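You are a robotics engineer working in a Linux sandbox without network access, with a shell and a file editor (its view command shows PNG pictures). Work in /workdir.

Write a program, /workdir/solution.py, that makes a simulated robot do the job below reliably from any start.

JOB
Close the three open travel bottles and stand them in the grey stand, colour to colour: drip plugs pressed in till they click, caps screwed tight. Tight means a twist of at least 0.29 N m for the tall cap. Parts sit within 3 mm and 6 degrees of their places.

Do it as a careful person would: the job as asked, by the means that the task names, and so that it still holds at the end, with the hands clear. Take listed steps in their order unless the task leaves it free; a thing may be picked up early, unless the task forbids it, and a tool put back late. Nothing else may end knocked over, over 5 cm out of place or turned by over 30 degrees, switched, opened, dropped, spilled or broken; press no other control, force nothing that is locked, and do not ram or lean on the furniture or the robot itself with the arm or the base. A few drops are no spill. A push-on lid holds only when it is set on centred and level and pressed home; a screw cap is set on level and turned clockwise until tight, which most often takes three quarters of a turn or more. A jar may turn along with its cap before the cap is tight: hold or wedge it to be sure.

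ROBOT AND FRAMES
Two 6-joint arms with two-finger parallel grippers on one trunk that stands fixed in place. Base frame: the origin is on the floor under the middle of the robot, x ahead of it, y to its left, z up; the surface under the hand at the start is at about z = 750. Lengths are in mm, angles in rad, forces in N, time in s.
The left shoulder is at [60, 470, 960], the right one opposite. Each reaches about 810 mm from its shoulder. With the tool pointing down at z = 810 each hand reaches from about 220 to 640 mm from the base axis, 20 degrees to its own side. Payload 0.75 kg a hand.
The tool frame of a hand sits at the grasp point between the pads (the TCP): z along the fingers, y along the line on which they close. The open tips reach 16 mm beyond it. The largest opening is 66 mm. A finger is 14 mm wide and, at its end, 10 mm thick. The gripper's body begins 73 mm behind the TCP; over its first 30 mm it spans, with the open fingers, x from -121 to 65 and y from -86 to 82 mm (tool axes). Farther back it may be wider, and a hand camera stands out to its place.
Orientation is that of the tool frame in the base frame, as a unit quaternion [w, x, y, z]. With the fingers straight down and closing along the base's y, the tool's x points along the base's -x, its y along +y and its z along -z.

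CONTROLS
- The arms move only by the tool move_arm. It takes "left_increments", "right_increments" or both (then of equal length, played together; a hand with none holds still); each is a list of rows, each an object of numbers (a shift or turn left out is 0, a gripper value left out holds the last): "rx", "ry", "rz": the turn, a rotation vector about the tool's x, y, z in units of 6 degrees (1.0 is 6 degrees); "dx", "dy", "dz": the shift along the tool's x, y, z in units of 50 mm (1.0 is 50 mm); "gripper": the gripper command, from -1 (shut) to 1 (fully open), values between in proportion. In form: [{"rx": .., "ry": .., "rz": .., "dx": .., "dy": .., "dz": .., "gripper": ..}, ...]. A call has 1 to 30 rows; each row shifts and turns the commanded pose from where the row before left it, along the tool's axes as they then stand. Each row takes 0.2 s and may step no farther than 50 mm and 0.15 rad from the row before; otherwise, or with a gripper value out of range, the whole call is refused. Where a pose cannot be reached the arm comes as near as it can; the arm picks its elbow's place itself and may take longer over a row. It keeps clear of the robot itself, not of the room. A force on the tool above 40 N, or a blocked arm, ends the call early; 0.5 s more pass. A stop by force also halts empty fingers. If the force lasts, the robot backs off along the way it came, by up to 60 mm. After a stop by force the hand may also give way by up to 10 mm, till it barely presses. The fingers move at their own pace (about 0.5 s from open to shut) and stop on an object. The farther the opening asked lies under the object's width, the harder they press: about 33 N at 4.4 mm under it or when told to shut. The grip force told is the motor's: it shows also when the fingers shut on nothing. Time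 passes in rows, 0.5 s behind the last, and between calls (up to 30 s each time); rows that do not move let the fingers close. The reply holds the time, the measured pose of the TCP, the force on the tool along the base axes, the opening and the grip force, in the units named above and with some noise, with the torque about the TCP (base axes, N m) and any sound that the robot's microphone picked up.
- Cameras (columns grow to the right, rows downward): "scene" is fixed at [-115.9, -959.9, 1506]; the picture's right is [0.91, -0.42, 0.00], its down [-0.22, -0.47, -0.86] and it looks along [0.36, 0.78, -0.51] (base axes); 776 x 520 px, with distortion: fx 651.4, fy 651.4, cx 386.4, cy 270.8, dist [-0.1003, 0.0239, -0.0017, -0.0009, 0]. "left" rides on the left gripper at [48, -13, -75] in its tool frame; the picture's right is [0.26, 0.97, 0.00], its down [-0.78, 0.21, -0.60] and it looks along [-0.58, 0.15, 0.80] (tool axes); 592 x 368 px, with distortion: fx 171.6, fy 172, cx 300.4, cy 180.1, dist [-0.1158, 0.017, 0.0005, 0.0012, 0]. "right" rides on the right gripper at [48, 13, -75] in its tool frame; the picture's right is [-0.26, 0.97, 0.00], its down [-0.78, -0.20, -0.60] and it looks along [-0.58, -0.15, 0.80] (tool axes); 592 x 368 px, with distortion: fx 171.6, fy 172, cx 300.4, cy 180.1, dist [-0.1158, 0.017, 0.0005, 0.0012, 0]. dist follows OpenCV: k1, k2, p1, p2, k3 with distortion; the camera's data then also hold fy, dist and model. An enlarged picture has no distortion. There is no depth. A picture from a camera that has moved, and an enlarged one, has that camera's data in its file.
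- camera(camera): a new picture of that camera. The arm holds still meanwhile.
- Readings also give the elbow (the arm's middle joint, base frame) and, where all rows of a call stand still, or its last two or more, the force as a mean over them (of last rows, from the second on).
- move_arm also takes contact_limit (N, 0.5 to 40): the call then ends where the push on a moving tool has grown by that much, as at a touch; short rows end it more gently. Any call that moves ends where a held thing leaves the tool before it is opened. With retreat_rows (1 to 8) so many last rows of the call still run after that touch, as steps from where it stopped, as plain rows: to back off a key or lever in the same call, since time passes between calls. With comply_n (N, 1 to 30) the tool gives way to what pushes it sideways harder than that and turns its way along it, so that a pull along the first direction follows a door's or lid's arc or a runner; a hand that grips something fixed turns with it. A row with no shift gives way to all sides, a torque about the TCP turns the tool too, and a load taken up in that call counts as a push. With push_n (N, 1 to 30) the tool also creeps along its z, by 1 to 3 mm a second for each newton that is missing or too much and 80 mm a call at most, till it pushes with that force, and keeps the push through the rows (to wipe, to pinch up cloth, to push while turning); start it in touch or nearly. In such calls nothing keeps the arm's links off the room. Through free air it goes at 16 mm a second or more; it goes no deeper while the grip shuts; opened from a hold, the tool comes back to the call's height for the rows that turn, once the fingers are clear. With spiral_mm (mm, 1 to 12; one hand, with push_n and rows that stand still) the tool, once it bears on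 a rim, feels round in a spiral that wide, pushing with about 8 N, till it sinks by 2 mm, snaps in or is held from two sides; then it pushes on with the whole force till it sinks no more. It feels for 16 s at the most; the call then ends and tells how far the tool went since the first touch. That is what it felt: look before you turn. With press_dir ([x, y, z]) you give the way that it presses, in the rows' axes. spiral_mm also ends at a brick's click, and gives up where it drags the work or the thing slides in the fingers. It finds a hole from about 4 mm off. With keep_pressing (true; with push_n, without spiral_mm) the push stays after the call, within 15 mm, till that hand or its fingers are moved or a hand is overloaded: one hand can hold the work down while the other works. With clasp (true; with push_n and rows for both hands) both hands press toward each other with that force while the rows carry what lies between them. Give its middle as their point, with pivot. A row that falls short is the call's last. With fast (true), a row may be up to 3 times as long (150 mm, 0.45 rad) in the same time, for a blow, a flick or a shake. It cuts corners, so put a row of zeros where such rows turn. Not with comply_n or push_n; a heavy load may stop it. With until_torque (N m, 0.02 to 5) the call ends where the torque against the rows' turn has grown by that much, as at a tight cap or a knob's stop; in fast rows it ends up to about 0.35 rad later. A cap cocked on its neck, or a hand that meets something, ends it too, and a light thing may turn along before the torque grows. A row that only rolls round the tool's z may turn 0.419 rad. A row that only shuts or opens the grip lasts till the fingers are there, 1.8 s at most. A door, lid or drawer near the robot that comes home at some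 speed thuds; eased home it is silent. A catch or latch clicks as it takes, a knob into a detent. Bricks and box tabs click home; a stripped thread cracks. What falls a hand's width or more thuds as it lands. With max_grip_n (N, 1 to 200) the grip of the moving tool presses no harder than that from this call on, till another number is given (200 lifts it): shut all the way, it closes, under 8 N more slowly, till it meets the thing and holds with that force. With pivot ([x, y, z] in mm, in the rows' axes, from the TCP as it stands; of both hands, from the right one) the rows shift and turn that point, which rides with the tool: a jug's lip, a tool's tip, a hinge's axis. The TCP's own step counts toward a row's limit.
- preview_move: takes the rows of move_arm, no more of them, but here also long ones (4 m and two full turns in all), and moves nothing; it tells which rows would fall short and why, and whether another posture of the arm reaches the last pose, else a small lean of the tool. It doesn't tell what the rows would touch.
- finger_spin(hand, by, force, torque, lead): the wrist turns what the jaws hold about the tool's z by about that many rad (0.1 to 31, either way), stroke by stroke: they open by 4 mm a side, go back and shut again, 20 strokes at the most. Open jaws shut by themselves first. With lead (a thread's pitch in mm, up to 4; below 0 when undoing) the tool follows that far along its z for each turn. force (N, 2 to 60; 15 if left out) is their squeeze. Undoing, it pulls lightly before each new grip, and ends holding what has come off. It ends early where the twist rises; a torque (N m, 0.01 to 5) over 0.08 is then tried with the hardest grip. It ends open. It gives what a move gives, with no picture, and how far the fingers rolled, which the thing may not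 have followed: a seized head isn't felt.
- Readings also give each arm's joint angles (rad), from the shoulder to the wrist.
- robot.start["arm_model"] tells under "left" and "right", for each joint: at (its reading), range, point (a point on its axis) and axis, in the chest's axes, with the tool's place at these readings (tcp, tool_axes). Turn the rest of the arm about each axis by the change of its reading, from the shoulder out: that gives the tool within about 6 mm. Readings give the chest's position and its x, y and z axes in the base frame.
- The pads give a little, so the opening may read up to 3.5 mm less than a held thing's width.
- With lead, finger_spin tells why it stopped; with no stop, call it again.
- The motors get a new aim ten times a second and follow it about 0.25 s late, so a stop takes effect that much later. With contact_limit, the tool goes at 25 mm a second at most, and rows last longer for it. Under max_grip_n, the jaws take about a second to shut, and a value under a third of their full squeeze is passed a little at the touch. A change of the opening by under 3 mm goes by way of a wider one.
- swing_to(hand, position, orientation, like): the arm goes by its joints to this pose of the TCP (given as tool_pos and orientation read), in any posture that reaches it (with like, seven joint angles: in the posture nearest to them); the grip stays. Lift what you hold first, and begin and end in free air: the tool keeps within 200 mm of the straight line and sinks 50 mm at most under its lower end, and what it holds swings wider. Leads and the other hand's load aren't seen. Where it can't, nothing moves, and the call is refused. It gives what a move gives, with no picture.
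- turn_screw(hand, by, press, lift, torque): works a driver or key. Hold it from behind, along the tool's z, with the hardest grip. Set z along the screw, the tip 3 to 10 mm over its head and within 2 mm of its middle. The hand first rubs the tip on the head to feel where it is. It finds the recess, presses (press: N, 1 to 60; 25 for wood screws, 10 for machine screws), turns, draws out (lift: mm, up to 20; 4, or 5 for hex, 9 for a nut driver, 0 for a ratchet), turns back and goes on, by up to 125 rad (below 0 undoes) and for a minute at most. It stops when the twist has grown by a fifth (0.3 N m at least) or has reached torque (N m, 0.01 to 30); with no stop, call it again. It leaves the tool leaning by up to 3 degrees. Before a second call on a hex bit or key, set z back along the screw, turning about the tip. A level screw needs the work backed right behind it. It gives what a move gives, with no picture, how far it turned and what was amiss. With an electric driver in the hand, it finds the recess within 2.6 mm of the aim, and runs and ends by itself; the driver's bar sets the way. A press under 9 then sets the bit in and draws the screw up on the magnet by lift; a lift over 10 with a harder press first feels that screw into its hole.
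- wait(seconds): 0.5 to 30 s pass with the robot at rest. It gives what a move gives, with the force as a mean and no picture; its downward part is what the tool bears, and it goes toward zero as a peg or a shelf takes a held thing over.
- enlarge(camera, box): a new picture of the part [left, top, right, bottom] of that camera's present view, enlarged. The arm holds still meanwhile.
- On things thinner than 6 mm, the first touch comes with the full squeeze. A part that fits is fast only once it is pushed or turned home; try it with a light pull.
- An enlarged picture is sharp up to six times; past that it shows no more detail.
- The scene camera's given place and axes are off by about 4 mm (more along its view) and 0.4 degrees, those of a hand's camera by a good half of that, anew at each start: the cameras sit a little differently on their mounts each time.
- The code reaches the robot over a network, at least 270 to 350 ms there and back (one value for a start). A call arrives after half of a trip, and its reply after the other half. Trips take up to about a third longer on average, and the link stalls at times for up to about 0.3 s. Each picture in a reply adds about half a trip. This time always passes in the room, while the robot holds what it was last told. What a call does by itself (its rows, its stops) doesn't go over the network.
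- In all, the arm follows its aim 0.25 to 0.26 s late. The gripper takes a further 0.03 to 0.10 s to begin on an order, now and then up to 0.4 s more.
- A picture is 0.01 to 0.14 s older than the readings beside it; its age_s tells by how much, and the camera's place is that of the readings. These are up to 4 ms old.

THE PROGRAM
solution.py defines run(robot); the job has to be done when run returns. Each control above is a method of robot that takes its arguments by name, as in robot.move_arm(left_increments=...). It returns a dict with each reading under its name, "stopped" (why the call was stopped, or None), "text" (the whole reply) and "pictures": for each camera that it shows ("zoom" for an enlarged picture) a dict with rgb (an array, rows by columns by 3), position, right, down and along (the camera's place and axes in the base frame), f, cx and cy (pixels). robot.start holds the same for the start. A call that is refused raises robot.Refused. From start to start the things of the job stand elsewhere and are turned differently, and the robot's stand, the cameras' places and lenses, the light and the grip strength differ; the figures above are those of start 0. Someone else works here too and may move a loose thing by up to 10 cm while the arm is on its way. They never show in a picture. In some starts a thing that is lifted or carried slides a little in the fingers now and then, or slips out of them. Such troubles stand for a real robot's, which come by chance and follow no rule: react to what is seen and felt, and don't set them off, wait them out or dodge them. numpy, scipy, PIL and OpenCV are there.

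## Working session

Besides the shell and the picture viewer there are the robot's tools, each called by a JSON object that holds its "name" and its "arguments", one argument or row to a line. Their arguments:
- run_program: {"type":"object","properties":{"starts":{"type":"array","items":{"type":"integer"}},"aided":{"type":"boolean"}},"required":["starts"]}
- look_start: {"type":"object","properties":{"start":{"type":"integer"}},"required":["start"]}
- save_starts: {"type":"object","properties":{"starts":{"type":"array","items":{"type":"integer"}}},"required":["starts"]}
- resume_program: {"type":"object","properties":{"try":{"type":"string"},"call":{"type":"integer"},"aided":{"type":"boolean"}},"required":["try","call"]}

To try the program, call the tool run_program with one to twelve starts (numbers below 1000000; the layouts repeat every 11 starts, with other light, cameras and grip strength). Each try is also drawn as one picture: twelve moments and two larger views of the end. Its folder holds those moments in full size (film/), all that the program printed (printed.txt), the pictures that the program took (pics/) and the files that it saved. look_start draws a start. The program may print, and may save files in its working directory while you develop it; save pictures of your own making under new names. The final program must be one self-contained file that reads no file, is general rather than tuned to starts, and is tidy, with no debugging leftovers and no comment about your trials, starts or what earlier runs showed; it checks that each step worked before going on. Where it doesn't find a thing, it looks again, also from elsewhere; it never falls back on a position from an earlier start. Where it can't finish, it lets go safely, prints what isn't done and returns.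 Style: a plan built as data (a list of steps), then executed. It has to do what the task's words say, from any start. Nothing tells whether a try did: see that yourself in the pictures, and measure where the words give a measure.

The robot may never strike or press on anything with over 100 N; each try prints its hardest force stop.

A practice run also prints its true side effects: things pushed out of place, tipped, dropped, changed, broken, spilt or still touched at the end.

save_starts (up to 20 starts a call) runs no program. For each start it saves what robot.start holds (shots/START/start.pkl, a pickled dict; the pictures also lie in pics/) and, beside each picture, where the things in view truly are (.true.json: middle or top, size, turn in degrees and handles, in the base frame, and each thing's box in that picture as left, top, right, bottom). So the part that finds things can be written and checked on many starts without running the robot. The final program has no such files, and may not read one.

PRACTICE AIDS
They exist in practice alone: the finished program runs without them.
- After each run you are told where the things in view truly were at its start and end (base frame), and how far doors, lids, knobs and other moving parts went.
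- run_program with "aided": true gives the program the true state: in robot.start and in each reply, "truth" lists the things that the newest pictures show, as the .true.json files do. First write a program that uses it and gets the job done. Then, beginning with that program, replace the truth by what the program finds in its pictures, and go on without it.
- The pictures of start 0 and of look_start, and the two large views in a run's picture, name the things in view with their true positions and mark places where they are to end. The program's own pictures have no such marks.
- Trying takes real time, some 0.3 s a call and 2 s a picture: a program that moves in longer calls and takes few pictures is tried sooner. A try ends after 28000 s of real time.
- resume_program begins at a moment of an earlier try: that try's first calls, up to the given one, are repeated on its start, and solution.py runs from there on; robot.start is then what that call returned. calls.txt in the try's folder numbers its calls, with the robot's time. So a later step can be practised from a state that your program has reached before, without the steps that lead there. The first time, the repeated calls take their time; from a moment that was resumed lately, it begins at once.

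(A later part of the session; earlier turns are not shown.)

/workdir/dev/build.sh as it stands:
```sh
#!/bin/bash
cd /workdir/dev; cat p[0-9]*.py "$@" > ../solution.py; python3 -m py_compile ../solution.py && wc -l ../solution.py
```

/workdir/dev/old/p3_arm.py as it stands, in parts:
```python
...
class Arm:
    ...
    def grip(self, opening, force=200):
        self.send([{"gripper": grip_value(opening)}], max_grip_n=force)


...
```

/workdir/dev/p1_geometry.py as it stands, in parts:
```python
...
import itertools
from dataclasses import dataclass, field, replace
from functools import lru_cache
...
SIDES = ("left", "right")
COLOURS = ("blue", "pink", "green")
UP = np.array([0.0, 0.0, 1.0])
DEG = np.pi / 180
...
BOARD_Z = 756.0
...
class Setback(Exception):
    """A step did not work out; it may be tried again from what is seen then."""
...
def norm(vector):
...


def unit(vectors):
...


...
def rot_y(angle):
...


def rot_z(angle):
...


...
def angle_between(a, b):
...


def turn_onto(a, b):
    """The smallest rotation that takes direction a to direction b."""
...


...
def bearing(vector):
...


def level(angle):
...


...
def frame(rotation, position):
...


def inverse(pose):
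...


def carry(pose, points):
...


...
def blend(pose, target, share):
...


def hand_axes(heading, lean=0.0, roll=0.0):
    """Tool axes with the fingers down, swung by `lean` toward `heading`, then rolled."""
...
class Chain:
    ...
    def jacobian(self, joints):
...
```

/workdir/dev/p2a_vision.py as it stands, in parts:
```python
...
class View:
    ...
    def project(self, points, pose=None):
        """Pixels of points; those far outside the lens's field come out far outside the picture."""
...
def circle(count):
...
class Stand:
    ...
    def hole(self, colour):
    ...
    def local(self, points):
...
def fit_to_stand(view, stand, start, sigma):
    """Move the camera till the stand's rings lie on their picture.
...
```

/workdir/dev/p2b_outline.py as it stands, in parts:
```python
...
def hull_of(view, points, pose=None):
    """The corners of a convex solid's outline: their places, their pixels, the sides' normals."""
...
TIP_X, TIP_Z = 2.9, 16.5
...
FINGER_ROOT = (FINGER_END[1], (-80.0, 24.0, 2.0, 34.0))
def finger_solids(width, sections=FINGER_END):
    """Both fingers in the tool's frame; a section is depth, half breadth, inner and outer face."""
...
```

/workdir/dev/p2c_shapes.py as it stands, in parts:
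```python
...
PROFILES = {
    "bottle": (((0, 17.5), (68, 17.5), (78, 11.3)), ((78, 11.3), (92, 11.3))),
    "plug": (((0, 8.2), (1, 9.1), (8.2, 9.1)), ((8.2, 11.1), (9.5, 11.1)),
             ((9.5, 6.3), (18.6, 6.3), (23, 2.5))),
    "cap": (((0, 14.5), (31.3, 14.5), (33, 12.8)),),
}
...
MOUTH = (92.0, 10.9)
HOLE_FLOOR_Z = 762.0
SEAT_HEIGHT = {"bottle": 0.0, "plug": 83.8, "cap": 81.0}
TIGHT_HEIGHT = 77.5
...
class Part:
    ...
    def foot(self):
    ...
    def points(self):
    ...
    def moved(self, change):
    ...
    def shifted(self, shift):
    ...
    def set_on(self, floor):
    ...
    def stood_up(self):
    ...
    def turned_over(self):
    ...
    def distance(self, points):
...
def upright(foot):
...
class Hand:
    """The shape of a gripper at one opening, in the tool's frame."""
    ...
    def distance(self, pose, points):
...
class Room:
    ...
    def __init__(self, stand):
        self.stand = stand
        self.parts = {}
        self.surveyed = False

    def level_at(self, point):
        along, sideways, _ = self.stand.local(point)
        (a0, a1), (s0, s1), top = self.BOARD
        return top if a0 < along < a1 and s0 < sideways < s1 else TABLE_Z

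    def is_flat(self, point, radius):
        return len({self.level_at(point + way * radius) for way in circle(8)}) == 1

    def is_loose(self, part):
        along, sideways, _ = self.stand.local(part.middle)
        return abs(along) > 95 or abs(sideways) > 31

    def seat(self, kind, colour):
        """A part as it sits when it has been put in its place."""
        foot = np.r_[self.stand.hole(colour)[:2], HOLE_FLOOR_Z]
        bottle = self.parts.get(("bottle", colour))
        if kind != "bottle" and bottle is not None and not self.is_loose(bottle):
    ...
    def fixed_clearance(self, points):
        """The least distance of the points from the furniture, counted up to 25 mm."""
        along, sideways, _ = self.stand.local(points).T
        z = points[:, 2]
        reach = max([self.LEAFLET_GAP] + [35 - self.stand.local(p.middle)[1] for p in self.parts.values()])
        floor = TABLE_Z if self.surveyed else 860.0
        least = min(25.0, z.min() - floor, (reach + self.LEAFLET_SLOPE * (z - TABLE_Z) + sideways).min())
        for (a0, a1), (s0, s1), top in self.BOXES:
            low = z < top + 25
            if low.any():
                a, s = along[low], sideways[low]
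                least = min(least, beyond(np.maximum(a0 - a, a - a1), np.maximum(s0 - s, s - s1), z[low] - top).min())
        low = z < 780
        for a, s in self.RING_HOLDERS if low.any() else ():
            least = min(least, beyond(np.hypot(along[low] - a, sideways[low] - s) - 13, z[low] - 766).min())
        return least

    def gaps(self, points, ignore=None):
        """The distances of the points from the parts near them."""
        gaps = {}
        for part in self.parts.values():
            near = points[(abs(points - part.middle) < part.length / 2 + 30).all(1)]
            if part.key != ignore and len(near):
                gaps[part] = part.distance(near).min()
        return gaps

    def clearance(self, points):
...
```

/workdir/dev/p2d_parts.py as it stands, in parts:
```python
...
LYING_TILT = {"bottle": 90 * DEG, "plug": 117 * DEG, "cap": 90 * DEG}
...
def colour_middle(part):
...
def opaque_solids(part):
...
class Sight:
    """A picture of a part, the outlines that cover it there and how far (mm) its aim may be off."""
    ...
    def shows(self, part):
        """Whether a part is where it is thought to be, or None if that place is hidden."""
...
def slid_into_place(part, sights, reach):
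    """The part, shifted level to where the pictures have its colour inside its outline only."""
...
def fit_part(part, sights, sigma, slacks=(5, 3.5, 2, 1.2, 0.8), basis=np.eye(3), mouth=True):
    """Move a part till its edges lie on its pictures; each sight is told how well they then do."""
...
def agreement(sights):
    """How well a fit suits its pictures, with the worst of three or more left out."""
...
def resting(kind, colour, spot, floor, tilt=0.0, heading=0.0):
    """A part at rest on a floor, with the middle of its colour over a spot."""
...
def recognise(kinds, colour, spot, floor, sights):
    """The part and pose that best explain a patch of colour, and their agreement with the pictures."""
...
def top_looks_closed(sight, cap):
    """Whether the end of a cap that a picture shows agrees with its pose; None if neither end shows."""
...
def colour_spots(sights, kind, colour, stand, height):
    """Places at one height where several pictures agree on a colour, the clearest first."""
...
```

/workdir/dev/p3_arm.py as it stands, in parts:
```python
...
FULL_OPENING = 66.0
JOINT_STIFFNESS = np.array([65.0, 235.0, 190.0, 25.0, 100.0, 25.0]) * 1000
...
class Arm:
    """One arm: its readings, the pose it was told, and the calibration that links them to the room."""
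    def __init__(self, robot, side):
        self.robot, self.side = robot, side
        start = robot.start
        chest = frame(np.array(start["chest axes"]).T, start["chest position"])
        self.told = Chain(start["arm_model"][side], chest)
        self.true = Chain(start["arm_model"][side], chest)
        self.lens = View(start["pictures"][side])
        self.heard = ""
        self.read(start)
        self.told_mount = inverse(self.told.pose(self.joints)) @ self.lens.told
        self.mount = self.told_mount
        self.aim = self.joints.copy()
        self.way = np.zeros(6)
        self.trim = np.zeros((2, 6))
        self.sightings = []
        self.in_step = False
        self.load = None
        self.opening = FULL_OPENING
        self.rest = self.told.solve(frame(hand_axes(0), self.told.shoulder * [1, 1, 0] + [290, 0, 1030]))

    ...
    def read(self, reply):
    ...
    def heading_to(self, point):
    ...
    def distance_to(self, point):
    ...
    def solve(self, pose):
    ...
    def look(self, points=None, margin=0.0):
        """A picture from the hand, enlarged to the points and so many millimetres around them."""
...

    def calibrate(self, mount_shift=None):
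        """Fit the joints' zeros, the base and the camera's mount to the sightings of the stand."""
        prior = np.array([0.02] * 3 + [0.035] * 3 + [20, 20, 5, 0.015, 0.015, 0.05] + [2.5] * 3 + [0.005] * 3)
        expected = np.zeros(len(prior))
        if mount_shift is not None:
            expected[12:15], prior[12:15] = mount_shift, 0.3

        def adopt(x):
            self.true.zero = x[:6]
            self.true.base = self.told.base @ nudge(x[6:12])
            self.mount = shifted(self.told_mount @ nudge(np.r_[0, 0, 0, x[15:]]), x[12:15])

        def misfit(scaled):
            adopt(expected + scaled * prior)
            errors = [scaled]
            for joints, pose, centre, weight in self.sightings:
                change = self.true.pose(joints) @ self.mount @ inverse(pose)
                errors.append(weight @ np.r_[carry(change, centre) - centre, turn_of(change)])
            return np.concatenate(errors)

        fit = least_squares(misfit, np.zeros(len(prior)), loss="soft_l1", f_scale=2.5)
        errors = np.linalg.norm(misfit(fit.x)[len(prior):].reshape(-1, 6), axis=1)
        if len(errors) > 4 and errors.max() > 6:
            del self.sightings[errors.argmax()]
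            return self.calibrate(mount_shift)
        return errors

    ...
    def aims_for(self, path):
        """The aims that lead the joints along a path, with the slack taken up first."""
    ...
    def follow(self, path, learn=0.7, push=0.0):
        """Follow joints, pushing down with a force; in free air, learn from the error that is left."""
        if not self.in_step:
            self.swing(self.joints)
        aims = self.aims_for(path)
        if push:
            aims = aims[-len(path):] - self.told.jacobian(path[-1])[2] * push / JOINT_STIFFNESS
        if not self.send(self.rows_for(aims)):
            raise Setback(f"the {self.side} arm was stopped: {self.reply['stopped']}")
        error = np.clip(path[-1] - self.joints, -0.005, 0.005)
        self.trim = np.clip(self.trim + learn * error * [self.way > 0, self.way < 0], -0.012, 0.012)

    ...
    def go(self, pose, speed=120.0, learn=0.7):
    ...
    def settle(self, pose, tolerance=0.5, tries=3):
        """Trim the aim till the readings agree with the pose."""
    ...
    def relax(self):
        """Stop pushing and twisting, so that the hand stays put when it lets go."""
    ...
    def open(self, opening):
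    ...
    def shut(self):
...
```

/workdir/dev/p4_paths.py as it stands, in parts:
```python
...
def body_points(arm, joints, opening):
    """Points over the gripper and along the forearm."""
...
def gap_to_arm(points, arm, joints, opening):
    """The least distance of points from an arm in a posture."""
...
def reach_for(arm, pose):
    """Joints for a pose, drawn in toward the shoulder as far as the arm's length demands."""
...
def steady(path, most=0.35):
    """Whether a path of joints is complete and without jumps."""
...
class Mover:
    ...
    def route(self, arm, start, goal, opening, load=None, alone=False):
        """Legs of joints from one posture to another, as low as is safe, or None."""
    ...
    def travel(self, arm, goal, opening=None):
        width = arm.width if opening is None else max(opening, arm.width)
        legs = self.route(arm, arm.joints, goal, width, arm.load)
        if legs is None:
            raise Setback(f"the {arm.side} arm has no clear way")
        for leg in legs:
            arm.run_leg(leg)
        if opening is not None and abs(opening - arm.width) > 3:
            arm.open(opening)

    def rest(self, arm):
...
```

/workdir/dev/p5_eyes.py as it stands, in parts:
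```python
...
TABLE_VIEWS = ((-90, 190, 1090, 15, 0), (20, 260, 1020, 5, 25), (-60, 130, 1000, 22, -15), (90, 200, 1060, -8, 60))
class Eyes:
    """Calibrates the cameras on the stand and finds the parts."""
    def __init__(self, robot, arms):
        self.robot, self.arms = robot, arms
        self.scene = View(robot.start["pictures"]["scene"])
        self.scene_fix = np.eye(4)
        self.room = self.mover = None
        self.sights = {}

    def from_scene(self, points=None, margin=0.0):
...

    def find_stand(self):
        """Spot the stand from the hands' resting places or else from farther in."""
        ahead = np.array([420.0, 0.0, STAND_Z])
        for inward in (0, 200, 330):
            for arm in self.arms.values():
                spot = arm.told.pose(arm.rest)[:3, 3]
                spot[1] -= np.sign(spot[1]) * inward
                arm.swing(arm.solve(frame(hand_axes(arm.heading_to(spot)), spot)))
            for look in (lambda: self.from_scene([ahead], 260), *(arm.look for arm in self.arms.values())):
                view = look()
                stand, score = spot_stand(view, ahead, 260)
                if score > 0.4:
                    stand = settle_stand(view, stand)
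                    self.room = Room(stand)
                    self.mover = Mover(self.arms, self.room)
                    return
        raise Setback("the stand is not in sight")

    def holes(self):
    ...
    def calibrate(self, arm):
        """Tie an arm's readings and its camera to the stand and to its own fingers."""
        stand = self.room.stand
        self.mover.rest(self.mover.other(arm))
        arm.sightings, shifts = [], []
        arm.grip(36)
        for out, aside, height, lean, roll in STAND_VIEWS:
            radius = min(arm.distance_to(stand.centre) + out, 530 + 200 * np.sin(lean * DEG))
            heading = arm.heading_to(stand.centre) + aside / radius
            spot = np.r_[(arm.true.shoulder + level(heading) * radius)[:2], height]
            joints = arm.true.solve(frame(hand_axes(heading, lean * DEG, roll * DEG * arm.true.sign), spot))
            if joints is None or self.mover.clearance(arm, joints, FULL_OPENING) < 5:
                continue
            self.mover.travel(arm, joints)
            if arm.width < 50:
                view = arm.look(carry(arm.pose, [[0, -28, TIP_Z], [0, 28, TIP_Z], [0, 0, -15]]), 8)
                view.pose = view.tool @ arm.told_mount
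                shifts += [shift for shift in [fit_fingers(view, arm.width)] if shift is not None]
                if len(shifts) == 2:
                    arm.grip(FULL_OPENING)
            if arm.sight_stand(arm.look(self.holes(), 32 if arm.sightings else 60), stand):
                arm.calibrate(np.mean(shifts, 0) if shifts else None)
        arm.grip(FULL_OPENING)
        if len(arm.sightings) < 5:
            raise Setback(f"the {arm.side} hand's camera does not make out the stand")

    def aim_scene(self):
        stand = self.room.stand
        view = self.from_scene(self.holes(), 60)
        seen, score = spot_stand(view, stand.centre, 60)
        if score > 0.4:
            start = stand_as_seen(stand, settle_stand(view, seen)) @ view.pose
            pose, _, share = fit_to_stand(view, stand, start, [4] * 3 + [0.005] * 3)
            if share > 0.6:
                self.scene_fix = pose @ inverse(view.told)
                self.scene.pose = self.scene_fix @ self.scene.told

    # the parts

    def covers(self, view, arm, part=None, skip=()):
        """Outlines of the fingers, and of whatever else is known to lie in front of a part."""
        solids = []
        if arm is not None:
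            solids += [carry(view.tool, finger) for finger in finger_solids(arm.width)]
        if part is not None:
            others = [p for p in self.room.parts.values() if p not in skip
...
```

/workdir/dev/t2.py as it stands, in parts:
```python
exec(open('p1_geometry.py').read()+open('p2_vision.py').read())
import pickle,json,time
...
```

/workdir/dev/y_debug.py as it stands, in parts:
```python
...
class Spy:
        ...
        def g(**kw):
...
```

```bash
cd /workdir/dev; python3 - <<'E'
def sub(f,a,b,n=1):
    s=open(f).read(); assert s.count(a)>=1,(f,a); open(f,'w').write(s.replace(a,b,n))
sub('p3_arm.py','''        aims = self.aims_for(path)
        if push:
            aims = aims[-len(path):] - self.told.jacobian(path[-1])[2] * push / JOINT_STIFFNESS
''','''        aims = np.array(self.aims_for(path)) - self.told.jacobian(path[-1])[2] * push / JOINT_STIFFNESS
''')
sub('p3_arm.py','''        self.load = None
''','''        self.load = self.origin = self.retreat = None
''')
sub('p2c_shapes.py','''        self.surveyed = False
''','''        self.surveyed = False
        self.leaflet_gap = self.LEAFLET_GAP

    def note(self, part):
        self.parts[part.key] = part
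        self.leaflet_gap = max(self.leaflet_gap, 35 - self.stand.local(part.middle)[1])

    def forget(self, part):
        self.parts.pop(part.key, None)

    @contextmanager
    def without(self, part):
        self.forget(part)
        try:
            yield
        finally:
            self.note(part)
''')
sub('p2c_shapes.py','''        reach = max([self.LEAFLET_GAP] + [35 - self.stand.local(p.middle)[1] for p in self.parts.values()])
''','')
sub('p2c_shapes.py','(reach + self.LEAFLET_SLOPE','(self.leaflet_gap + self.LEAFLET_SLOPE')
sub('p2c_shapes.py','def gaps(self, points, ignore=None):','def gaps(self, points):')
sub('p2c_shapes.py','if part.key != ignore and len(near):','if len(near):')
sub('p1_geometry.py','from dataclasses import dataclass, field, replace','from contextlib import contextmanager\nfrom dataclasses import dataclass, replace')
s=open('p5_eyes.py').read().replace('arm.grip(','arm.open(').replace("        self.sights = {}\n","")
i=s.index('    # the parts')
s=s[:i]+'''    # finding parts

    def covers(self, view, arm, part=None):
        """Outlines of the fingers, and of whatever else is known to lie in front of a part."""
        solids, others = [], list(self.room.parts.values())
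        if arm is not None:
            fingers = finger_solids(arm.width) + finger_solids(arm.width, FINGER_ROOT)
            solids += [carry(view.tool, finger) for finger in fingers]
            others += [arm.load.moved(view.tool)] if arm.load else []
        for other in others if part else ():
            toward, offset = colour_middle(part) - view.eye, colour_middle(other) - view.eye
            if other.key != part.key and norm(offset) < norm(toward) and angle_between(offset, toward) < 0.7:
                solids += opaque_solids(other)
        return [hull_of(view, solid) for solid in solids]

    def take_posts(self, which):
        """Bring both hands to a pair of places from which they overlook the table."""
        out, aside, height, lean, heading = TABLE_VIEWS[which % len(TABLE_VIEWS)]
        for arm, way in zip(self.arms.values(), (1, -1)):
            spot = self.room.stand.centre * [1, 1, 0] + [out, way * aside, height]
            joints = reach_for(arm, frame(hand_axes(-way * heading * DEG, lean * DEG), spot))
            if joints is not None and self.mover.route(arm, arm.joints, joints, FULL_OPENING) is not None:
                self.mover.travel(arm, joints, FULL_OPENING)

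    def all_cameras(self, point, margin):
        """Enlarged pictures of a point from every camera that faces it."""
        sights = []
        for arm in self.arms.values():
            arm.lens.pose = arm.pose @ arm.mount
            if arm.lens.shows(arm.lens.project(point), 4):
                view = arm.look(point, margin)
                sights.append(Sight(view, self.covers(view, arm), 1.5))
        if self.scene.shows(self.scene.project(point), 4):
            sights.append(Sight(self.from_scene(point, margin), [], 3.5))
        return sights

    def overview(self):
        corners = [self.room.stand.centre + [x, y, -20] for x in (-130, 270) for y in (-380, 380)]
        views = [(arm.look(), arm) for arm in self.arms.values()] + [(self.from_scene(corners, 20), None)]
        return [(Sight(view, self.covers(view, arm)), arm) for view, arm in views]

    def search(self, wanted):
        """Look for parts, given by kind and colour, from post after post till all are found."""
        room, wanted, unsure = self.room, set(wanted), []
        for key in wanted:
            room.parts.pop(key, None)
        begun, room.surveyed = room.surveyed, room.surveyed and all(kind != "bottle" for kind, _ in wanted)
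        for post in range(len(TABLE_VIEWS) + 1):
            self.take_posts(post)
            if not self.scene_aimed:
                self.aim_scene()
            overview = [sight for sight, _ in self.overview()]
            for colour in COLOURS:
                kinds = [kind for kind, its_colour in wanted if its_colour == colour]
                found = self.search_table(colour, kinds, overview, post > 0)
                found += [self.search_seat(kind, colour) for kind in kinds
                          if begun and kind not in [part.kind for part, _ in found]]
                for part, sights in filter(None, found):
                    if not self.adopt(part, sights):
                        unsure.append(part.key)
            wanted -= set(room.parts)
            if not wanted:
                break
        room.surveyed = True
        for key in unsure:
            self.look_at_end(room.parts[key])

    def search_table(self, colour, kinds, overview, also_fallen):
        """The best match for each kind among the patches of a colour, with its pictures."""
        best = {}
        groups = ((804, [k for k in kinds if k == "bottle"]),
                  (765, [k for k in kinds if k != "bottle" or also_fallen]))
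        for height, group in groups:
            shape = "bottle" if height > 785 else "cap"
            for spot in colour_spots(overview, shape, colour, self.room.stand, height)[:7] if group else []:
                sure = [part for score, part, _ in best.values() if score > 0.75]
                if set(group) <= {part.kind for part in sure}:
                    break
                if any(p.colour == colour and p.distance(spot[None])[0] < 3
                       for p in [*self.room.parts.values(), *sure]):
                    continue
                sights = self.all_cameras(spot, 32)
                if len(sights) > 1:
                    part, score = recognise(group, colour, spot, self.room.level_at(spot), sights)
                    if score > max(0.55, best.get(part.kind, (0,))[0]):
                        best[part.kind] = (score, part, sights)
        return [(part, sights) for _, part, sights in best.values()]

    def search_seat(self, kind, colour):
        """A part that is in or on its place, with its pictures, or None."""
        seat = self.room.seat(kind, colour)
        sights = self.all_cameras(colour_middle(seat), 36)
        for rise in (0, 8, 18) if len(sights) > 1 else ():
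            part = fit_part(seat.shifted(UP * rise), sights, [4, 4, 4, 0.2, 0.2, 0.1], (6, 4, 2.5, 1.5, 1))
            if agreement(sights) > 0.6:
                return part, sights
        return None

    def adopt(self, part, sights):
        """Note a part that was found; tells whether it is clear which way round it lies."""
        verdicts = {top_looks_closed(sight, part) for sight in sights} - {None} if part.kind == "cap" else {True}
        if verdicts == {False}:
            part = part.turned_over()
        if self.room.is_loose(part) and self.room.is_flat(part.middle, 18):
            floor = self.room.level_at(part.middle)
            if part.points()[:, 2].min() < floor + 3:
                part = (part.stood_up() if part.tilt < 8 * DEG else part).set_on(floor)
        self.room.note(part)
        return len(verdicts) == 1 or part.tilt < 40 * DEG

    def look_at_end(self, cap):
        """Go and see which end of a lying cap is the open one."""
        for off, end, swing, arm in itertools.product((0, 20, -20, 35, -35), (0, 180), (0, 35, -35), self.arms.values()):
            toward = bearing(cap.axis) + (end + off) * DEG
            axes = hand_axes(toward + swing * DEG, 28 * DEG)
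            eye = cap.middle + 180 * unit(UP - level(toward))
            joints = arm.true.solve(frame(axes, eye - axes @ arm.mount[:3, 3]), 0.35)
            if joints is None or self.mover.clearance(arm, joints, FULL_OPENING, alone=True) < 12:
                continue
            self.mover.rest(self.mover.other(arm))
            self.mover.travel(arm, joints, FULL_OPENING)
            seen, sight = self.fit_from(arm, cap)
            verdict = seen and top_looks_closed(sight, seen)
            if verdict is not None:
                return self.room.note(seen if verdict else seen.turned_over())

    def review(self):
        """Search again for the loose parts that are no longer where they were."""
        overview, gone = self.overview(), []
        for part in filter(self.room.is_loose, self.room.parts.values()):
            verdicts = {Sight(s.view, self.covers(s.view, arm, part)).shows(part) for s, arm in overview}
            if verdicts - {None} == {False}:
                gone.append(part.key)
        if gone:
            self.search(gone)

    # close looks

    def fit_from(self, arm, part, reach=9, sway=0.05):
        """A part as a hand's camera shows it now (None if it is not there), and the picture."""
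        view = arm.look(part.points(), 6 + reach)
        sight = Sight(view, self.covers(view, arm, part))
        bare = not any((kind, part.colour) in self.room.parts and not self.room.is_loose(self.room.parts[kind, part.colour])
                       for kind in ("plug", "cap"))
        sway = 0.01 if part.kind == "bottle" else sway
        fits = []
        for guess in (part, slid_into_place(part, [sight], reach)):
            fitted = fit_part(guess, [sight], [4, 4, 1.5, sway, sway, 0.15], mouth=bare)
            fits.append((sight.share, fitted))
            if sight.share > 0.8:
                break
        sight.share, fitted = max(fits, key=lambda fit: fit[0])
        return fitted if sight.share > 0.45 else None, sight

    def confirm(self, arm, part, reach=9, sway=0.05):
        seen, _ = self.fit_from(arm, part, reach, sway)
        if seen is None:
            self.room.forget(part)
            raise Setback(f"{part} is not where it was")
        self.room.note(seen)
        return seen

    def check_load(self, arm):
        """See how the held part sits in the fingers."""
        view = arm.look(arm.load.moved(arm.pose).points(), 8)
        sight, axes = Sight(view, self.covers(view, arm)), view.tool[:3, :3]
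        pads = frame(np.eye(3), [TIP_X, 0, TIP_Z - 4])
        fits = []
        for slide, tip in ((0, 0), (6, 0), (0, 15), (0, -15), (12, 0), (0, 30), (0, -30)):
            guess = arm.load.moved(view.tool @ pads @ frame(rot_y(tip * DEG), np.zeros(3)) @ inverse(pads))
            fitted = fit_part(guess.shifted(-UP * slide), [sight], [2.5, 0.6, 2.5, 0.01, 0.08, 0.01], basis=axes)
            fits.append((sight.share, fitted))
            if sight.share > 0.75:
                break
        share, fitted = max(fits, key=lambda fit: fit[0])
        if share > 0.45:
            arm.load = fitted.moved(inverse(view.tool))

    def find_seat(self, arm, seat):
        """The place for the held part, as the hand's camera shows what it is to sit in or on."""
        if seat.kind == "bottle":
            view = arm.look(self.holes(), 28)
            pose, _, share = fit_to_stand(view, self.room.stand, view.pose, [2, 2, 1] + [1e-3] * 3)
            return self.room.seat(*seat.key).shifted((view.eye - pose[:3, 3]) * (share > 0.2))
        below = self.room.parts["bottle" if seat.kind == "plug" else "plug", seat.colour]
        below = self.fit_from(arm, below, 3, 0.02)[0] or below
        mouth = below.foot + below.axis * (MOUTH[0] - SEAT_HEIGHT[below.kind])
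        return replace(seat, pose=upright(np.r_[mouth[:2], seat.foot[2]]))
'''
s=s.replace('''        self.scene_fix = np.eye(4)
''','''        self.scene_fix, self.scene_aimed = np.eye(4), False
''').replace('''                self.scene_fix = pose @ inverse(view.told)
''','''                self.scene_fix, self.scene_aimed = pose @ inverse(view.told), True
''')
open('p5_eyes.py','w').write(s)
E
cat > p6_grips.py <<'E'


# ---------------------------------------------------------------- choosing grips

LEAST_GAP = 4.0
LIFT = {"bottle": 42.0, "plug": 34.0, "cap": 42.0}
SLANTS = {"bottle": (0, 15, 30, 45, 55, 64, 72), "plug": (0, 15, 30, 42, 52, 62, 72, 81, 90, 105, 117, 135, 155),
          "cap": (0, 15, 30, 45, 60, 75, 90, 110, 135, 160)}
STROKE_STEP = 15 * DEG


@dataclass(eq=False)
class Grip:
    """A hold on a part: the tool's slant to the part's axis and its pose in the part's frame."""
    slant: float
    pose: np.ndarray
    opening: float
    width: float

    def on(self, part, turn):
        """The tool's pose when this grip is taken from a side, counted from the lower side."""
        axes = rot_z(bearing(part.axis)) @ rot_y(part.tilt) if part.tilt > 0.2 else turn_onto(UP, part.axis)
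        return frame(axes @ rot_z(turn), part.foot) @ self.pose


def grip_at(height, bite, slant, opening, width, flipped=False):
    axes = hand_axes(0, slant, np.pi * flipped)
    return Grip(slant, frame(axes, UP * height - axes @ [TIP_X, 0, TIP_Z - bite]), opening, width)


@lru_cache(None)
def grips_for(kind):
    """A plug is pinched by its nozzle, clear of the flange, or else across the flange."""
    grips = []
    for degrees, flipped in list(itertools.product(SLANTS[kind], (False, True))):
        slant = degrees * DEG
        if kind == "bottle":
            measures = (56, 8 + 5 * np.sin(slant), slant, 52, 34)
        elif kind == "cap":
            measures = (21, 8, slant, 46, 27.6)
        elif degrees <= 90:
            bite = 4 if degrees < 60 else 3
            height = 10.7 + bite * np.cos(slant) + 5.2 * np.sin(slant) + 0.24 * max(0, degrees - 78)
            measures = (height, bite, slant, 28, 11.4)
        else:
            measures = (8.8, 5, slant, 38, 21)
        if degrees or not flipped:
            grips.append(grip_at(*measures, flipped))
    return grips


HOLDING_GRIPS = (grip_at(42, 13, 74 * DEG, 50, 34), grip_at(38, 13, 68 * DEG, 50, 34))
TURNING_GRIPS = tuple(grip_at(23, 7, slant * DEG, 44, 27.6) for slant in (0, 10, 20, 30, 40))


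def backed_off(tool, part):
    """The pose from which the open fingers close in on a part, and to which they return."""
    depth = TIP_Z - carry(inverse(tool), part.points())[:, 2].min()
    return shifted(tool, UP * 8 - tool[:3, 2] * (depth + 12))


def aligned(tool, part, target):
    """The tool's pose that takes a part along to a target's place and axis with the least turn."""
    turn = turn_onto(part.axis, target.axis)
    return frame(turn @ tool[:3, :3], target.middle + turn @ (tool[:3, 3] - part.middle))


def strain(path):
    """How awkward postures are: a stretched elbow, a straight wrist, a hand rolled far."""
    _, _, elbow, swivel, wrist, roll = abs(np.array(path)).T
    return (2 * max(0, 0.9 - elbow.min()) + 4 * max(0, 0.45 - wrist.min())
            + 0.2 * swivel.max() ** 2 + 0.07 * roll.max() ** 2)


@dataclass(eq=False)
class Reach:
    """One arm's grip on a part in one pose, the pose above it, and the loose parts in its way."""
    arm: Arm
    grip: Grip
    part: Part
    tool: np.ndarray
    above: np.ndarray
    cost: float
    points: np.ndarray = None
    blockers: tuple = ()


@dataclass(eq=False)
class Move:
    """Two reaches that belong together: both ends of a carry, or the holding and the turning hand."""
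    first: Reach
    second: Reach
    cost: float
    sweep: float = 0.0

    @property
    def blockers(self):
        return self.first.blockers + self.second.blockers


@lru_cache(None)
def hands_gap(side, holding, turning, steps):
    """The room between the two hands on one bottle, with one turned by so many steps from the other."""
    other = SIDES[1 - SIDES.index(side)]
    tool = frame(rot_z(steps * STROKE_STEP), UP * TIGHT_HEIGHT) @ turning.pose
    return Hand(side, 36).distance(holding.pose, carry(tool, Hand(other, turning.opening).skin)).min()


class Planner:
    """Works out which arm takes a part by which grip, and where a part can be put down meanwhile."""

    BLOCKER_COST, STOPOVER_COST = 5.0, 2.0

    def __init__(self, mover):
        self.mover, self.arms, self.room = mover, mover.arms, mover.room

    def reach(self, arm, grip, part, turn, stations):
        """A reach, not yet checked for room, if the arm can pass through its stations."""
        tool = grip.on(part, turn)
        if tool[2, 2] > (-0.2 if self.room.is_loose(part) else 0.05) or abs(tool[2, 1]) > 0.45:
            return None
        path, poses = [], stations(arm, tool, part)
        for pose in poses:
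            path.append(arm.true.solve(pose, 0.3))
            if path[-1] is None:
                return None
        wrist = np.array(path)[:, 4]
        if abs(np.diff(path, axis=0)).max() > 0.9 or (wrist.min() < 0.13 and wrist.max() > -0.13):
            return None
        return Reach(arm, grip, part, tool, poses[0], strain(path) + 2 * tool[2, 1] ** 2)

    def has_room(self, reach, poses):
        """Add what the things around cost to a reach; the fingertips may all but touch the table."""
        skin = Hand(reach.arm.side, reach.grip.opening).skin
        reach.points = np.concatenate([carry(pose, skin) for pose in poses])
        tips = np.tile(skin[:, 2] > TIP_Z - 10, len(poses))
        if self.room.fixed_clearance(reach.points + np.outer(tips, UP * 5)) < LEAST_GAP:
            return False
        gaps = self.room.gaps(reach.points + np.outer(tips, UP * 3))
        reach.blockers = tuple(part for part, space in gaps.items() if space < LEAST_GAP)
        reach.cost += self.BLOCKER_COST * len(reach.blockers) + sum(
            (12 - space) / 8 for space in gaps.values() if LEAST_GAP <= space < 12)
        return all(map(self.room.is_loose, reach.blockers))

    def carrying_stations(self, arm, tool, part):
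        """Above a seat the hand keeps to one side, so that its camera sees past the load."""
        above = shifted(tool, UP * LIFT[part.kind])
        aside = 0 if self.room.is_loose(part) or part.kind == "bottle" else 32 * np.sign(arm.mount[1, 3])
        return [shifted(above, tool[:3, 1] * aside), above, tool, backed_off(tool, part)]

    def reaches(self, part, grips=None):
        """The best reach for a part in its pose, for each arm and grip that has one."""
        best = {}
        for key in itertools.product(self.arms.values(), grips or grips_for(part.kind)):
            found = [self.reach(*key, part, turn, self.carrying_stations) for turn in np.arange(24) * STROKE_STEP]
            for reach in sorted(filter(None, found), key=lambda reach: reach.cost):
                if key in best and reach.cost >= best[key].cost:
                    break
                back = backed_off(reach.tool, part)
                poses = [reach.above, reach.tool, blend(reach.tool, back, 0.5), back]
                if self.has_room(reach, poses) and (key not in best or reach.cost < best[key].cost):
                    best[key] = reach
        return best

    def link(self, here, there):
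        """The cheapest move with one grip for both ends and a way between them, or None."""
        moves = [Move(here[key], there[key], here[key].cost + there[key].cost + (key[1].slant / 1.1) ** 2)
                 for key in here if key in there]
        for move in sorted(moves, key=lambda move: move.cost)[:8]:
            arm, load = move.first.arm, move.first.part.moved(inverse(move.first.tool))
            ends = [arm.solve(reach.above) for reach in (move.first, move.second)]
            if move.blockers or self.mover.route(arm, *ends, move.first.grip.width, load, alone=True) is not None:
                return move
        return None

    def free_spots(self, part, keep_clear=np.zeros((0, 3))):
        """Level spots away from other things, handy for the arms and not far from the part."""
        room, rated = self.room, []
        low = keep_clear[keep_clear[:, 2] < BOARD_Z + part.length + 25]
        for along, sideways in itertools.product(range(-260, 261, 20), range(-190, 131, 20)):
            spot = room.stand.centre + rot_z(room.stand.heading) @ [along, sideways, 0]
            spot[2] = room.level_at(spot)
            space = min([90] + [norm((other.middle - spot)[:2]) for other in room.parts.values()])
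            if (space > 55 and spot[0] > 300 and room.is_flat(spot, 24)
                    and room.fixed_clearance(spot + circle(12) * 30 + UP * 12) > 5
                    and not (np.linalg.norm((low - spot)[:, :2], axis=1) < 34).any()):
                stretch = min(arm.distance_to(spot) for arm in self.arms.values())
                rated.append((norm(spot - part.middle) / 400 + max(0, stretch - 480) / 50 - space / 60, spot))
        spots = []
        for _, spot in sorted(rated, key=lambda pair: pair[0]):
            if all(norm(spot - other) > 70 for other in spots):
                spots.append(spot)
        return spots

    def stopovers(self, part, spots):
        """Poses in which a part could be left on free spots: standing, or lying with its top toward an arm."""
        for spot in spots[:5] if part.kind != "plug" or part.tilt < 100 * DEG else ():
            yield resting(*part.key, spot, spot[2])
        for turn, spot in itertools.product((180, 130, 230, 80, 280), spots[:3]) if part.tilt > 45 * DEG else ():
            heading = min(self.arms.values(), key=lambda arm: arm.distance_to(spot)).heading_to(spot)
            yield resting(*part.key, spot, spot[2], LYING_TILT[part.kind], heading + turn * DEG)

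    def toward_seat(self, part):
        """The move that takes a part to its seat, or to a spot from which that is easier."""
        with self.room.without(part):
            here = self.reaches(part)
            there = self.reaches(self.room.seat(*part.key), [g for g in grips_for(part.kind) if g.slant < 1.6])
            best = self.link(here, there)
            least = best.cost if best else np.inf
            for stop in self.stopovers(part, self.free_spots(part)) if least > 4 else ():
                via = self.reaches(stop)
                first = self.link(here, via)
                second = first and self.link(via, there)
                if second and first.cost + second.cost + self.STOPOVER_COST < least:
                    best, least = first, first.cost + second.cost + self.STOPOVER_COST
                    if second.cost < 3 and first.second.cost < 1.5:
                        break
        if best is None:
            raise Setback(f"no grip brings {part} to its place")
        return best

    def aside(self, part, keep_clear):
        """A move that takes a part out of the way of the points."""
        with self.room.without(part):
            here, moves = self.reaches(part), []
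            for stop in self.stopovers(part, self.free_spots(part, keep_clear)):
                moves += filter(None, [self.link(here, self.reaches(stop))])
                if len(moves) > 2:
                    break
        if not moves:
            raise Setback(f"{part} is in the way and cannot be moved")
        return min(moves, key=lambda move: move.cost)

    def around(self, arm, grip, part):
        """The reaches with room for a grip on a standing part, by their number of steps round it."""
        def stations(_, tool, part):
            return [backed_off(tool, part), tool]

        with self.room.without(part):
            found = {k: self.reach(arm, grip, part, k * STROKE_STEP, stations) for k in range(24)}
            return {k: reach for k, reach in found.items()
                    if reach and self.has_room(reach, [reach.above, blend(reach.above, reach.tool, 0.5), reach.tool])}

    def screwing(self, bottle, cap):
        """One hand's hold on the bottle and the other's clockwise stroke on the cap."""
        moves = []
        for holder in self.arms.values():
            worker = self.mover.other(holder)
            holds = [item for grip in HOLDING_GRIPS for item in self.around(holder, grip, bottle.stood_up()).items()]
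            for turns in (self.around(worker, grip, cap.stood_up()) for grip in TURNING_GRIPS):
                for (side, hold), start in itertools.product(holds, turns):
                    stroke, space = [], 18.0
                    while len(stroke) < 7 and (start - len(stroke)) % 24 in turns:
                        turn = turns[(start - len(stroke)) % 24]
                        space = min(space, hands_gap(holder.side, hold.grip, turn.grip, (start - len(stroke) - side) % 24))
                        stroke.append(turn)
                        if len(stroke) > 2 and space > 7:
                            sweep = (len(stroke) - 1) * STROKE_STEP
                            cost = hold.cost + max(t.cost for t in stroke) + turn.grip.slant * 2 + 2 / sweep - space / 7
                            moves.append((Move(hold, stroke[0], cost, sweep), stroke[:]))
        for move, stroke in sorted(moves, key=lambda pair: pair[0].cost):
            holder, worker = move.first.arm, move.second.arm
            path, held = [worker.solve(turn.tool) for turn in stroke], holder.solve(move.first.tool)
            if steady(path, 0.6) and all(gap_to_arm(body_points(worker, q, 44), holder, held, 36) > 6 for q in path):
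                return move
        raise Setback(f"the two hands find no room together at {bottle}")
E
cat > p7_handling.py <<'E'


# ---------------------------------------------------------------- handling the parts

ENTRY_HEIGHT = {"bottle": 20.0, "plug": 8.2, "cap": 11.0}
SEARCH_OFFSETS = [np.zeros(3)] * 2 + list(circle(6)[[0, 2, 4, 1, 3, 5]] * 1.5)
PRESS_FORCES = (6, 10, 14, 18, 23, 28)
THREAD_PITCH = 3.3
TIGHT_TWIST, FIRM_TWIST = 0.45, 0.33


class Handler:
    """Picks parts up, puts them in their places, presses and turns them."""

    def __init__(self, eyes):
        self.eyes, self.room, self.mover = eyes, eyes.room, eyes.mover
        self.planner = Planner(self.mover)

    # taking and letting go

    def close_in(self, reach):
        """Shut the fingers on a part, guided by a look from before it and another from around it."""
        arm, part, tool = reach.arm, reach.part, reach.tool
        self.mover.travel(arm, arm.solve(backed_off(tool, part)), reach.grip.opening)
        seen = self.eyes.confirm(arm, part)
        if norm(seen.middle - part.middle) > 8 or angle_between(seen.axis, part.axis) > 20 * DEG:
            raise Setback(f"{part} has been moved")
        part, tool = seen, aligned(tool, part, seen)
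        arm.retreat = backed_off(tool, part)
        arm.settle(arm.retreat, 2.0)
        arm.go(blend(tool, arm.retreat, 0.12), 60)
        seen = self.eyes.confirm(arm, part, 3, 0.02)
        if norm(seen.middle - part.middle) > 5:
            raise Setback(f"{part} has been moved")
        part, tool = seen, aligned(tool, part, seen)
        arm.go(tool, 30, 0.4)
        arm.settle(tool, 0.9, 1)
        arm.shut()
        if abs(arm.width - reach.grip.width) > 2.5:
            raise Setback(f"the fingers did not close on {part}")
        return part

    def pick(self, reach):
        arm = reach.arm
        self.mover.rest(self.mover.other(arm))
        part = self.close_in(reach)
        held = part.moved(inverse(arm.pose))
        square = frame(turn_onto(held.axis, held.axis * [1, 0, 1]) @ held.pose[:3, :3], held.foot * [1, 0, 1])
        arm.load, arm.origin = replace(held, pose=square), replace(reach, part=part, tool=arm.pose)
        self.room.forget(part)

    def lift(self, arm):
        arm.go(shifted(arm.pose, UP * LIFT[arm.load.kind]), 70)
        arm.retreat = None
        self.check_hold(arm)

    def check_hold(self, arm):
        if arm.width < arm.origin.grip.width - 4:
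            raise Setback(f"{arm.load} has slipped out of the fingers")

    def let_go(self, arm):
        """Open the fingers, draw them back, and tell where their load was left."""
        left = arm.load and arm.load.moved(arm.pose)
        arm.relax()
        arm.open(arm.opening)
        if left:
            arm.load, arm.retreat = None, backed_off(arm.pose, left)
            self.room.note(left)
        if arm.retreat is not None:
            back, arm.retreat = arm.retreat, None
            arm.go(back, 60)
        return left

    def bring_over(self, reach):
        self.mover.travel(reach.arm, reach.arm.solve(reach.above))
        self.check_hold(reach.arm)
        self.eyes.check_load(reach.arm)

    def put_down(self, reach):
        arm = reach.arm
        self.bring_over(reach)
        tool = aligned(reach.tool, arm.load.moved(reach.tool), reach.part)
        arm.go(shifted(tool, UP * 6), 60)
        arm.go(shifted(tool, -UP * 1.5), 20, 0)
        return self.eyes.confirm(arm, self.let_go(arm), 6, 0.1)

    def make_room(self, plan, depth=0):
        """Plan a move, setting aside the loose parts that are in its way."""
        for _ in range(4):
            move = plan()
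            if not move.blockers:
                return move
            if depth > 1:
                break
            key, keep_clear = move.blockers[0].key, np.r_[move.first.points, move.second.points]
            shift = self.make_room(lambda: self.planner.aside(self.room.parts[key], keep_clear), depth + 1)
            self.pick(shift.first)
            self.lift(shift.first.arm)
            self.put_down(shift.second)
        raise Setback("other parts stay in the way")

    # fitting

    def sink(self, arm, tool):
        """Lower the load into its seat; False, and back above it, if it catches on the rim."""
        kind = arm.load.kind
        entry, above = ENTRY_HEIGHT[kind], shifted(tool, UP * LIFT[kind])
        arm.go(above, 80)
        arm.retreat = above
        for height in (entry + 9, entry + 3):
            arm.go(shifted(tool, UP * height), 40)
        arm.settle(shifted(tool, UP * (entry + 3)), 0.45)
        arm.heard = ""
        for height in (entry - 6, -2):
            arm.go(shifted(tool, UP * height), 20, 0)
            if arm.pose[2, 3] - tool[2, 3] > max(height, 0) + 3.5:
                arm.go(above, 60)
                arm.retreat = None
                return False
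        return True

    def insert(self, reach):
        arm = reach.arm
        for offset in SEARCH_OFFSETS:
            self.bring_over(reach)
            seat = self.eyes.find_seat(arm, reach.part)
            if self.sink(arm, aligned(reach.tool, arm.load.moved(reach.tool), seat.shifted(offset))):
                return
        raise Setback(f"{arm.load} keeps catching on the rim")

    def bring(self, kind, colour):
        """Take a part to its seat, with stops on the table if need be; gives the arm, still holding it."""
        for _ in range(4):
            move = self.make_room(lambda: self.planner.toward_seat(self.room.parts[kind, colour]))
            self.pick(move.first)
            self.lift(move.first.arm)
            if not self.room.is_loose(move.second.part):
                self.insert(move.second)
                return move.first.arm
            self.put_down(move.second)
        raise Setback(f"the {colour} {kind} does not get to its place")

    def press(self, arm):
        """Push the held plug down harder and harder; tells whether it clicked."""
        joints = arm.solve(shifted(arm.pose, -UP * 1.5))
        for force in PRESS_FORCES:
            if "snap" in arm.heard or "click" in arm.heard:
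                break
            arm.follow([joints] * 2, 0, force)
        arm.follow([joints] * 2, 0)
        return "snap" in arm.heard or "click" in arm.heard

    # screwing

    def screw(self, move):
        """Turn the cap stroke by stroke till the hand that holds the bottle feels it tight."""
        holder, worker = move.first.arm, move.second.arm
        self.mover.rest(worker)
        self.close_in(move.first)
        cap = self.close_in(move.second)
        start = aligned(move.second.tool, move.second.part, cap.stood_up())
        holder.read(worker.reply)
        slack, turned, firm = holder.moment[2], 0.0, 0.0

        def joints(angle, total):
            drop = min(THREAD_PITCH * total / (2 * np.pi), max(cap.foot[2] - HOLE_FLOOR_Z - TIGHT_HEIGHT, 0))
            spin = frame(rot_z(-angle), cap.middle - UP * drop) @ frame(np.eye(3), -cap.middle)
            return worker.solve(spin @ start)

        while turned < 5 * np.pi:
            angle, twist = 0.0, firm and FIRM_TWIST
            while angle < move.sweep - 0.01:
                step = min(move.sweep - angle, (15 if twist > 0.12 else 30) * DEG)
                shares = np.linspace(0, step, round(step / (7.5 * DEG)) + 1)[1:]
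                worker.follow([joints(angle + share, turned + share) for share in shares], 0, 3)
                holder.read(worker.reply)
                angle, turned, twist = angle + step, turned + step, abs(holder.moment[2] - slack)
                firm += step * (twist > FIRM_TWIST)
                if twist > TIGHT_TWIST or firm > 70 * DEG:
                    return turned
            worker.relax()
            worker.open(worker.opening)
            worker.follow([joints(back, turned) for back in np.linspace(angle, 0, round(angle / (7.5 * DEG)) + 1)[1:]])
            worker.settle(worker.true.pose(joints(0, turned)), 1.2, 2)
            worker.shut()
            if abs(worker.width - move.second.grip.width) > 2.5:
                raise Setback(f"the fingers did not close on {cap}")
        raise Setback(f"{cap} does not get tight")
E
cat > p8_job.py <<'E'


# ---------------------------------------------------------------- the job

@dataclass(frozen=True)
class Step:
    action: str
    subject: str
    words: str

    def __str__(self):
        return self.words.format(self.subject)


PREPARATION = [Step("find_stand", "", "find the stand"),
               *(Step("calibrate", side, "tie the {} hand and its camera to the stand") for side in SIDES),
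               Step("find_parts", "", "find the bottles, plugs and caps")]
CLOSING = (("stand_bottle", "stand the {} bottle in its hole"),
           ("press_plug", "press the {} drip plug in till it clicks"),
           ("set_cap", "set the {} cap on its bottle"),
           ("screw_cap", "screw the {} cap tight"))
ATTEMPTS = 5


class Job:
    """The steps of the job. Each checks its result and may be begun again after a setback."""

    def __init__(self, robot):
        self.robot = robot
        self.arms = {side: Arm(robot, side) for side in SIDES}
        self.eyes = Eyes(robot, self.arms)
        self.room = self.handler = None

    def closing_plan(self):
        """Bottle by bottle toward the farther arm, which holds each from the side that is still free."""
        holder = max(self.arms.values(), key=lambda arm: arm.distance_to(self.room.stand.centre))
        order = sorted(COLOURS, key=lambda colour: -holder.distance_to(self.room.stand.hole(colour)))
        return [Step(action, colour, words) for colour in order for action, words in CLOSING]

    def execute(self, plan):
        """Do the steps in turn and give those left undone; a failure ends the work on its bottle."""
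        undone = []
        for step in plan:
            blocked = any(failed.subject not in COLOURS or failed.subject == step.subject for failed in undone)
            if blocked or not self.attempt(step):
                undone.append(step)
        return undone

    def attempt(self, step):
        for _ in range(ATTEMPTS):
            try:
                getattr(self, step.action)(step.subject)
                return True
            except (Setback, self.robot.Refused) as reason:
                print(f"Setback while trying to {step}: {reason}")
                self.free_hands()
        return False

    def free_hands(self):
        """Put back what is still held, open the fingers and draw the hands away, the upper one first."""
        for _ in range(3 if self.handler else 0):
            try:
                for arm in sorted(self.arms.values(), key=lambda arm: -arm.pose[2, 3]):
                    self.free_hand(arm)
                for arm in sorted(self.arms.values(), key=lambda arm: -arm.pose[2, 3]):
                    self.eyes.mover.rest(arm)
                return
            except (Setback, self.robot.Refused) as reason:
                print(f"Setback while freeing the hands: {reason}")

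    def free_hand(self, arm):
        arm.read(self.robot.wait(seconds=0.5))
        if arm.load and arm.width < arm.origin.grip.width - 4:
            arm.load = None
        if arm.load and arm.retreat is None:
            self.handler.put_down(arm.origin)
        elif arm.load or arm.retreat is not None:
            self.handler.let_go(arm)

    # preparation

    def find_stand(self, _):
        self.eyes.find_stand()
        self.room, self.handler = self.eyes.room, Handler(self.eyes)

    def calibrate(self, side):
        self.eyes.calibrate(self.arms[side])

    def find_parts(self, _):
        self.eyes.search(itertools.product(PROFILES, COLOURS))

    # closing a bottle

    def locate(self, kind, colour):
        if (kind, colour) not in self.room.parts:
            self.eyes.search([(kind, colour)])
        if (kind, colour) not in self.room.parts:
            raise Setback(f"the {colour} {kind} is not in sight")
        return self.room.parts[kind, colour]

    def is_seated(self, part):
        offset = part.foot - self.room.seat(*part.key).foot
        lowest = TIGHT_HEIGHT - SEAT_HEIGHT["cap"] if part.kind == "cap" else 0
        return norm(offset[:2]) < 3.5 and lowest - 3.5 < offset[2] < 3.5 and part.tilt < 6 * DEG

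    def fetch(self, kind, colour):
        self.eyes.review()
        self.locate(kind, colour)
        return self.handler.bring(kind, colour)

    def leave_seated(self, arm):
        left = self.handler.let_go(arm)
        if not self.is_seated(self.eyes.confirm(arm, left, 3, 0.03)):
            raise Setback(f"{left} does not sit in its place")

    def stand_bottle(self, colour):
        if not self.is_seated(self.locate("bottle", colour)):
            self.leave_seated(self.fetch("bottle", colour))

    def press_plug(self, colour):
        self.locate("bottle", colour)
        arm = self.fetch("plug", colour)
        if not self.handler.press(arm):
            raise Setback(f"the {colour} plug did not click")
        self.leave_seated(arm)

    def set_cap(self, colour):
        if not self.is_seated(self.locate("cap", colour)):
            self.leave_seated(self.fetch("cap", colour))

    def screw_cap(self, colour):
        self.locate("bottle", colour)
        self.set_cap(colour)
        self.eyes.review()
        parts = self.room.parts
        move = self.handler.make_room(lambda: self.handler.planner.screwing(parts["bottle", colour], parts["cap", colour]))
        self.handler.screw(move)
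        for arm in (move.second.arm, move.first.arm):
            self.handler.let_go(arm)
        cap = self.eyes.confirm(move.second.arm, self.room.seat("cap", colour).shifted(-UP * 3), 3, 0.03)
        if not self.is_seated(cap):
            raise Setback(f"{cap} does not sit square")


def run(robot):
    job = Job(robot)
    undone = job.execute(PREPARATION)
    undone = undone + [Step("", "", "close the bottles")] if undone else job.execute(job.closing_plan())
    job.free_hands()
    for step in undone:
        print(f"Not done: {step}")
    if not undone:
        print("All three bottles are closed and stand in their holes.")
E
./build.sh
```

```text
2169 ../solution.py
```

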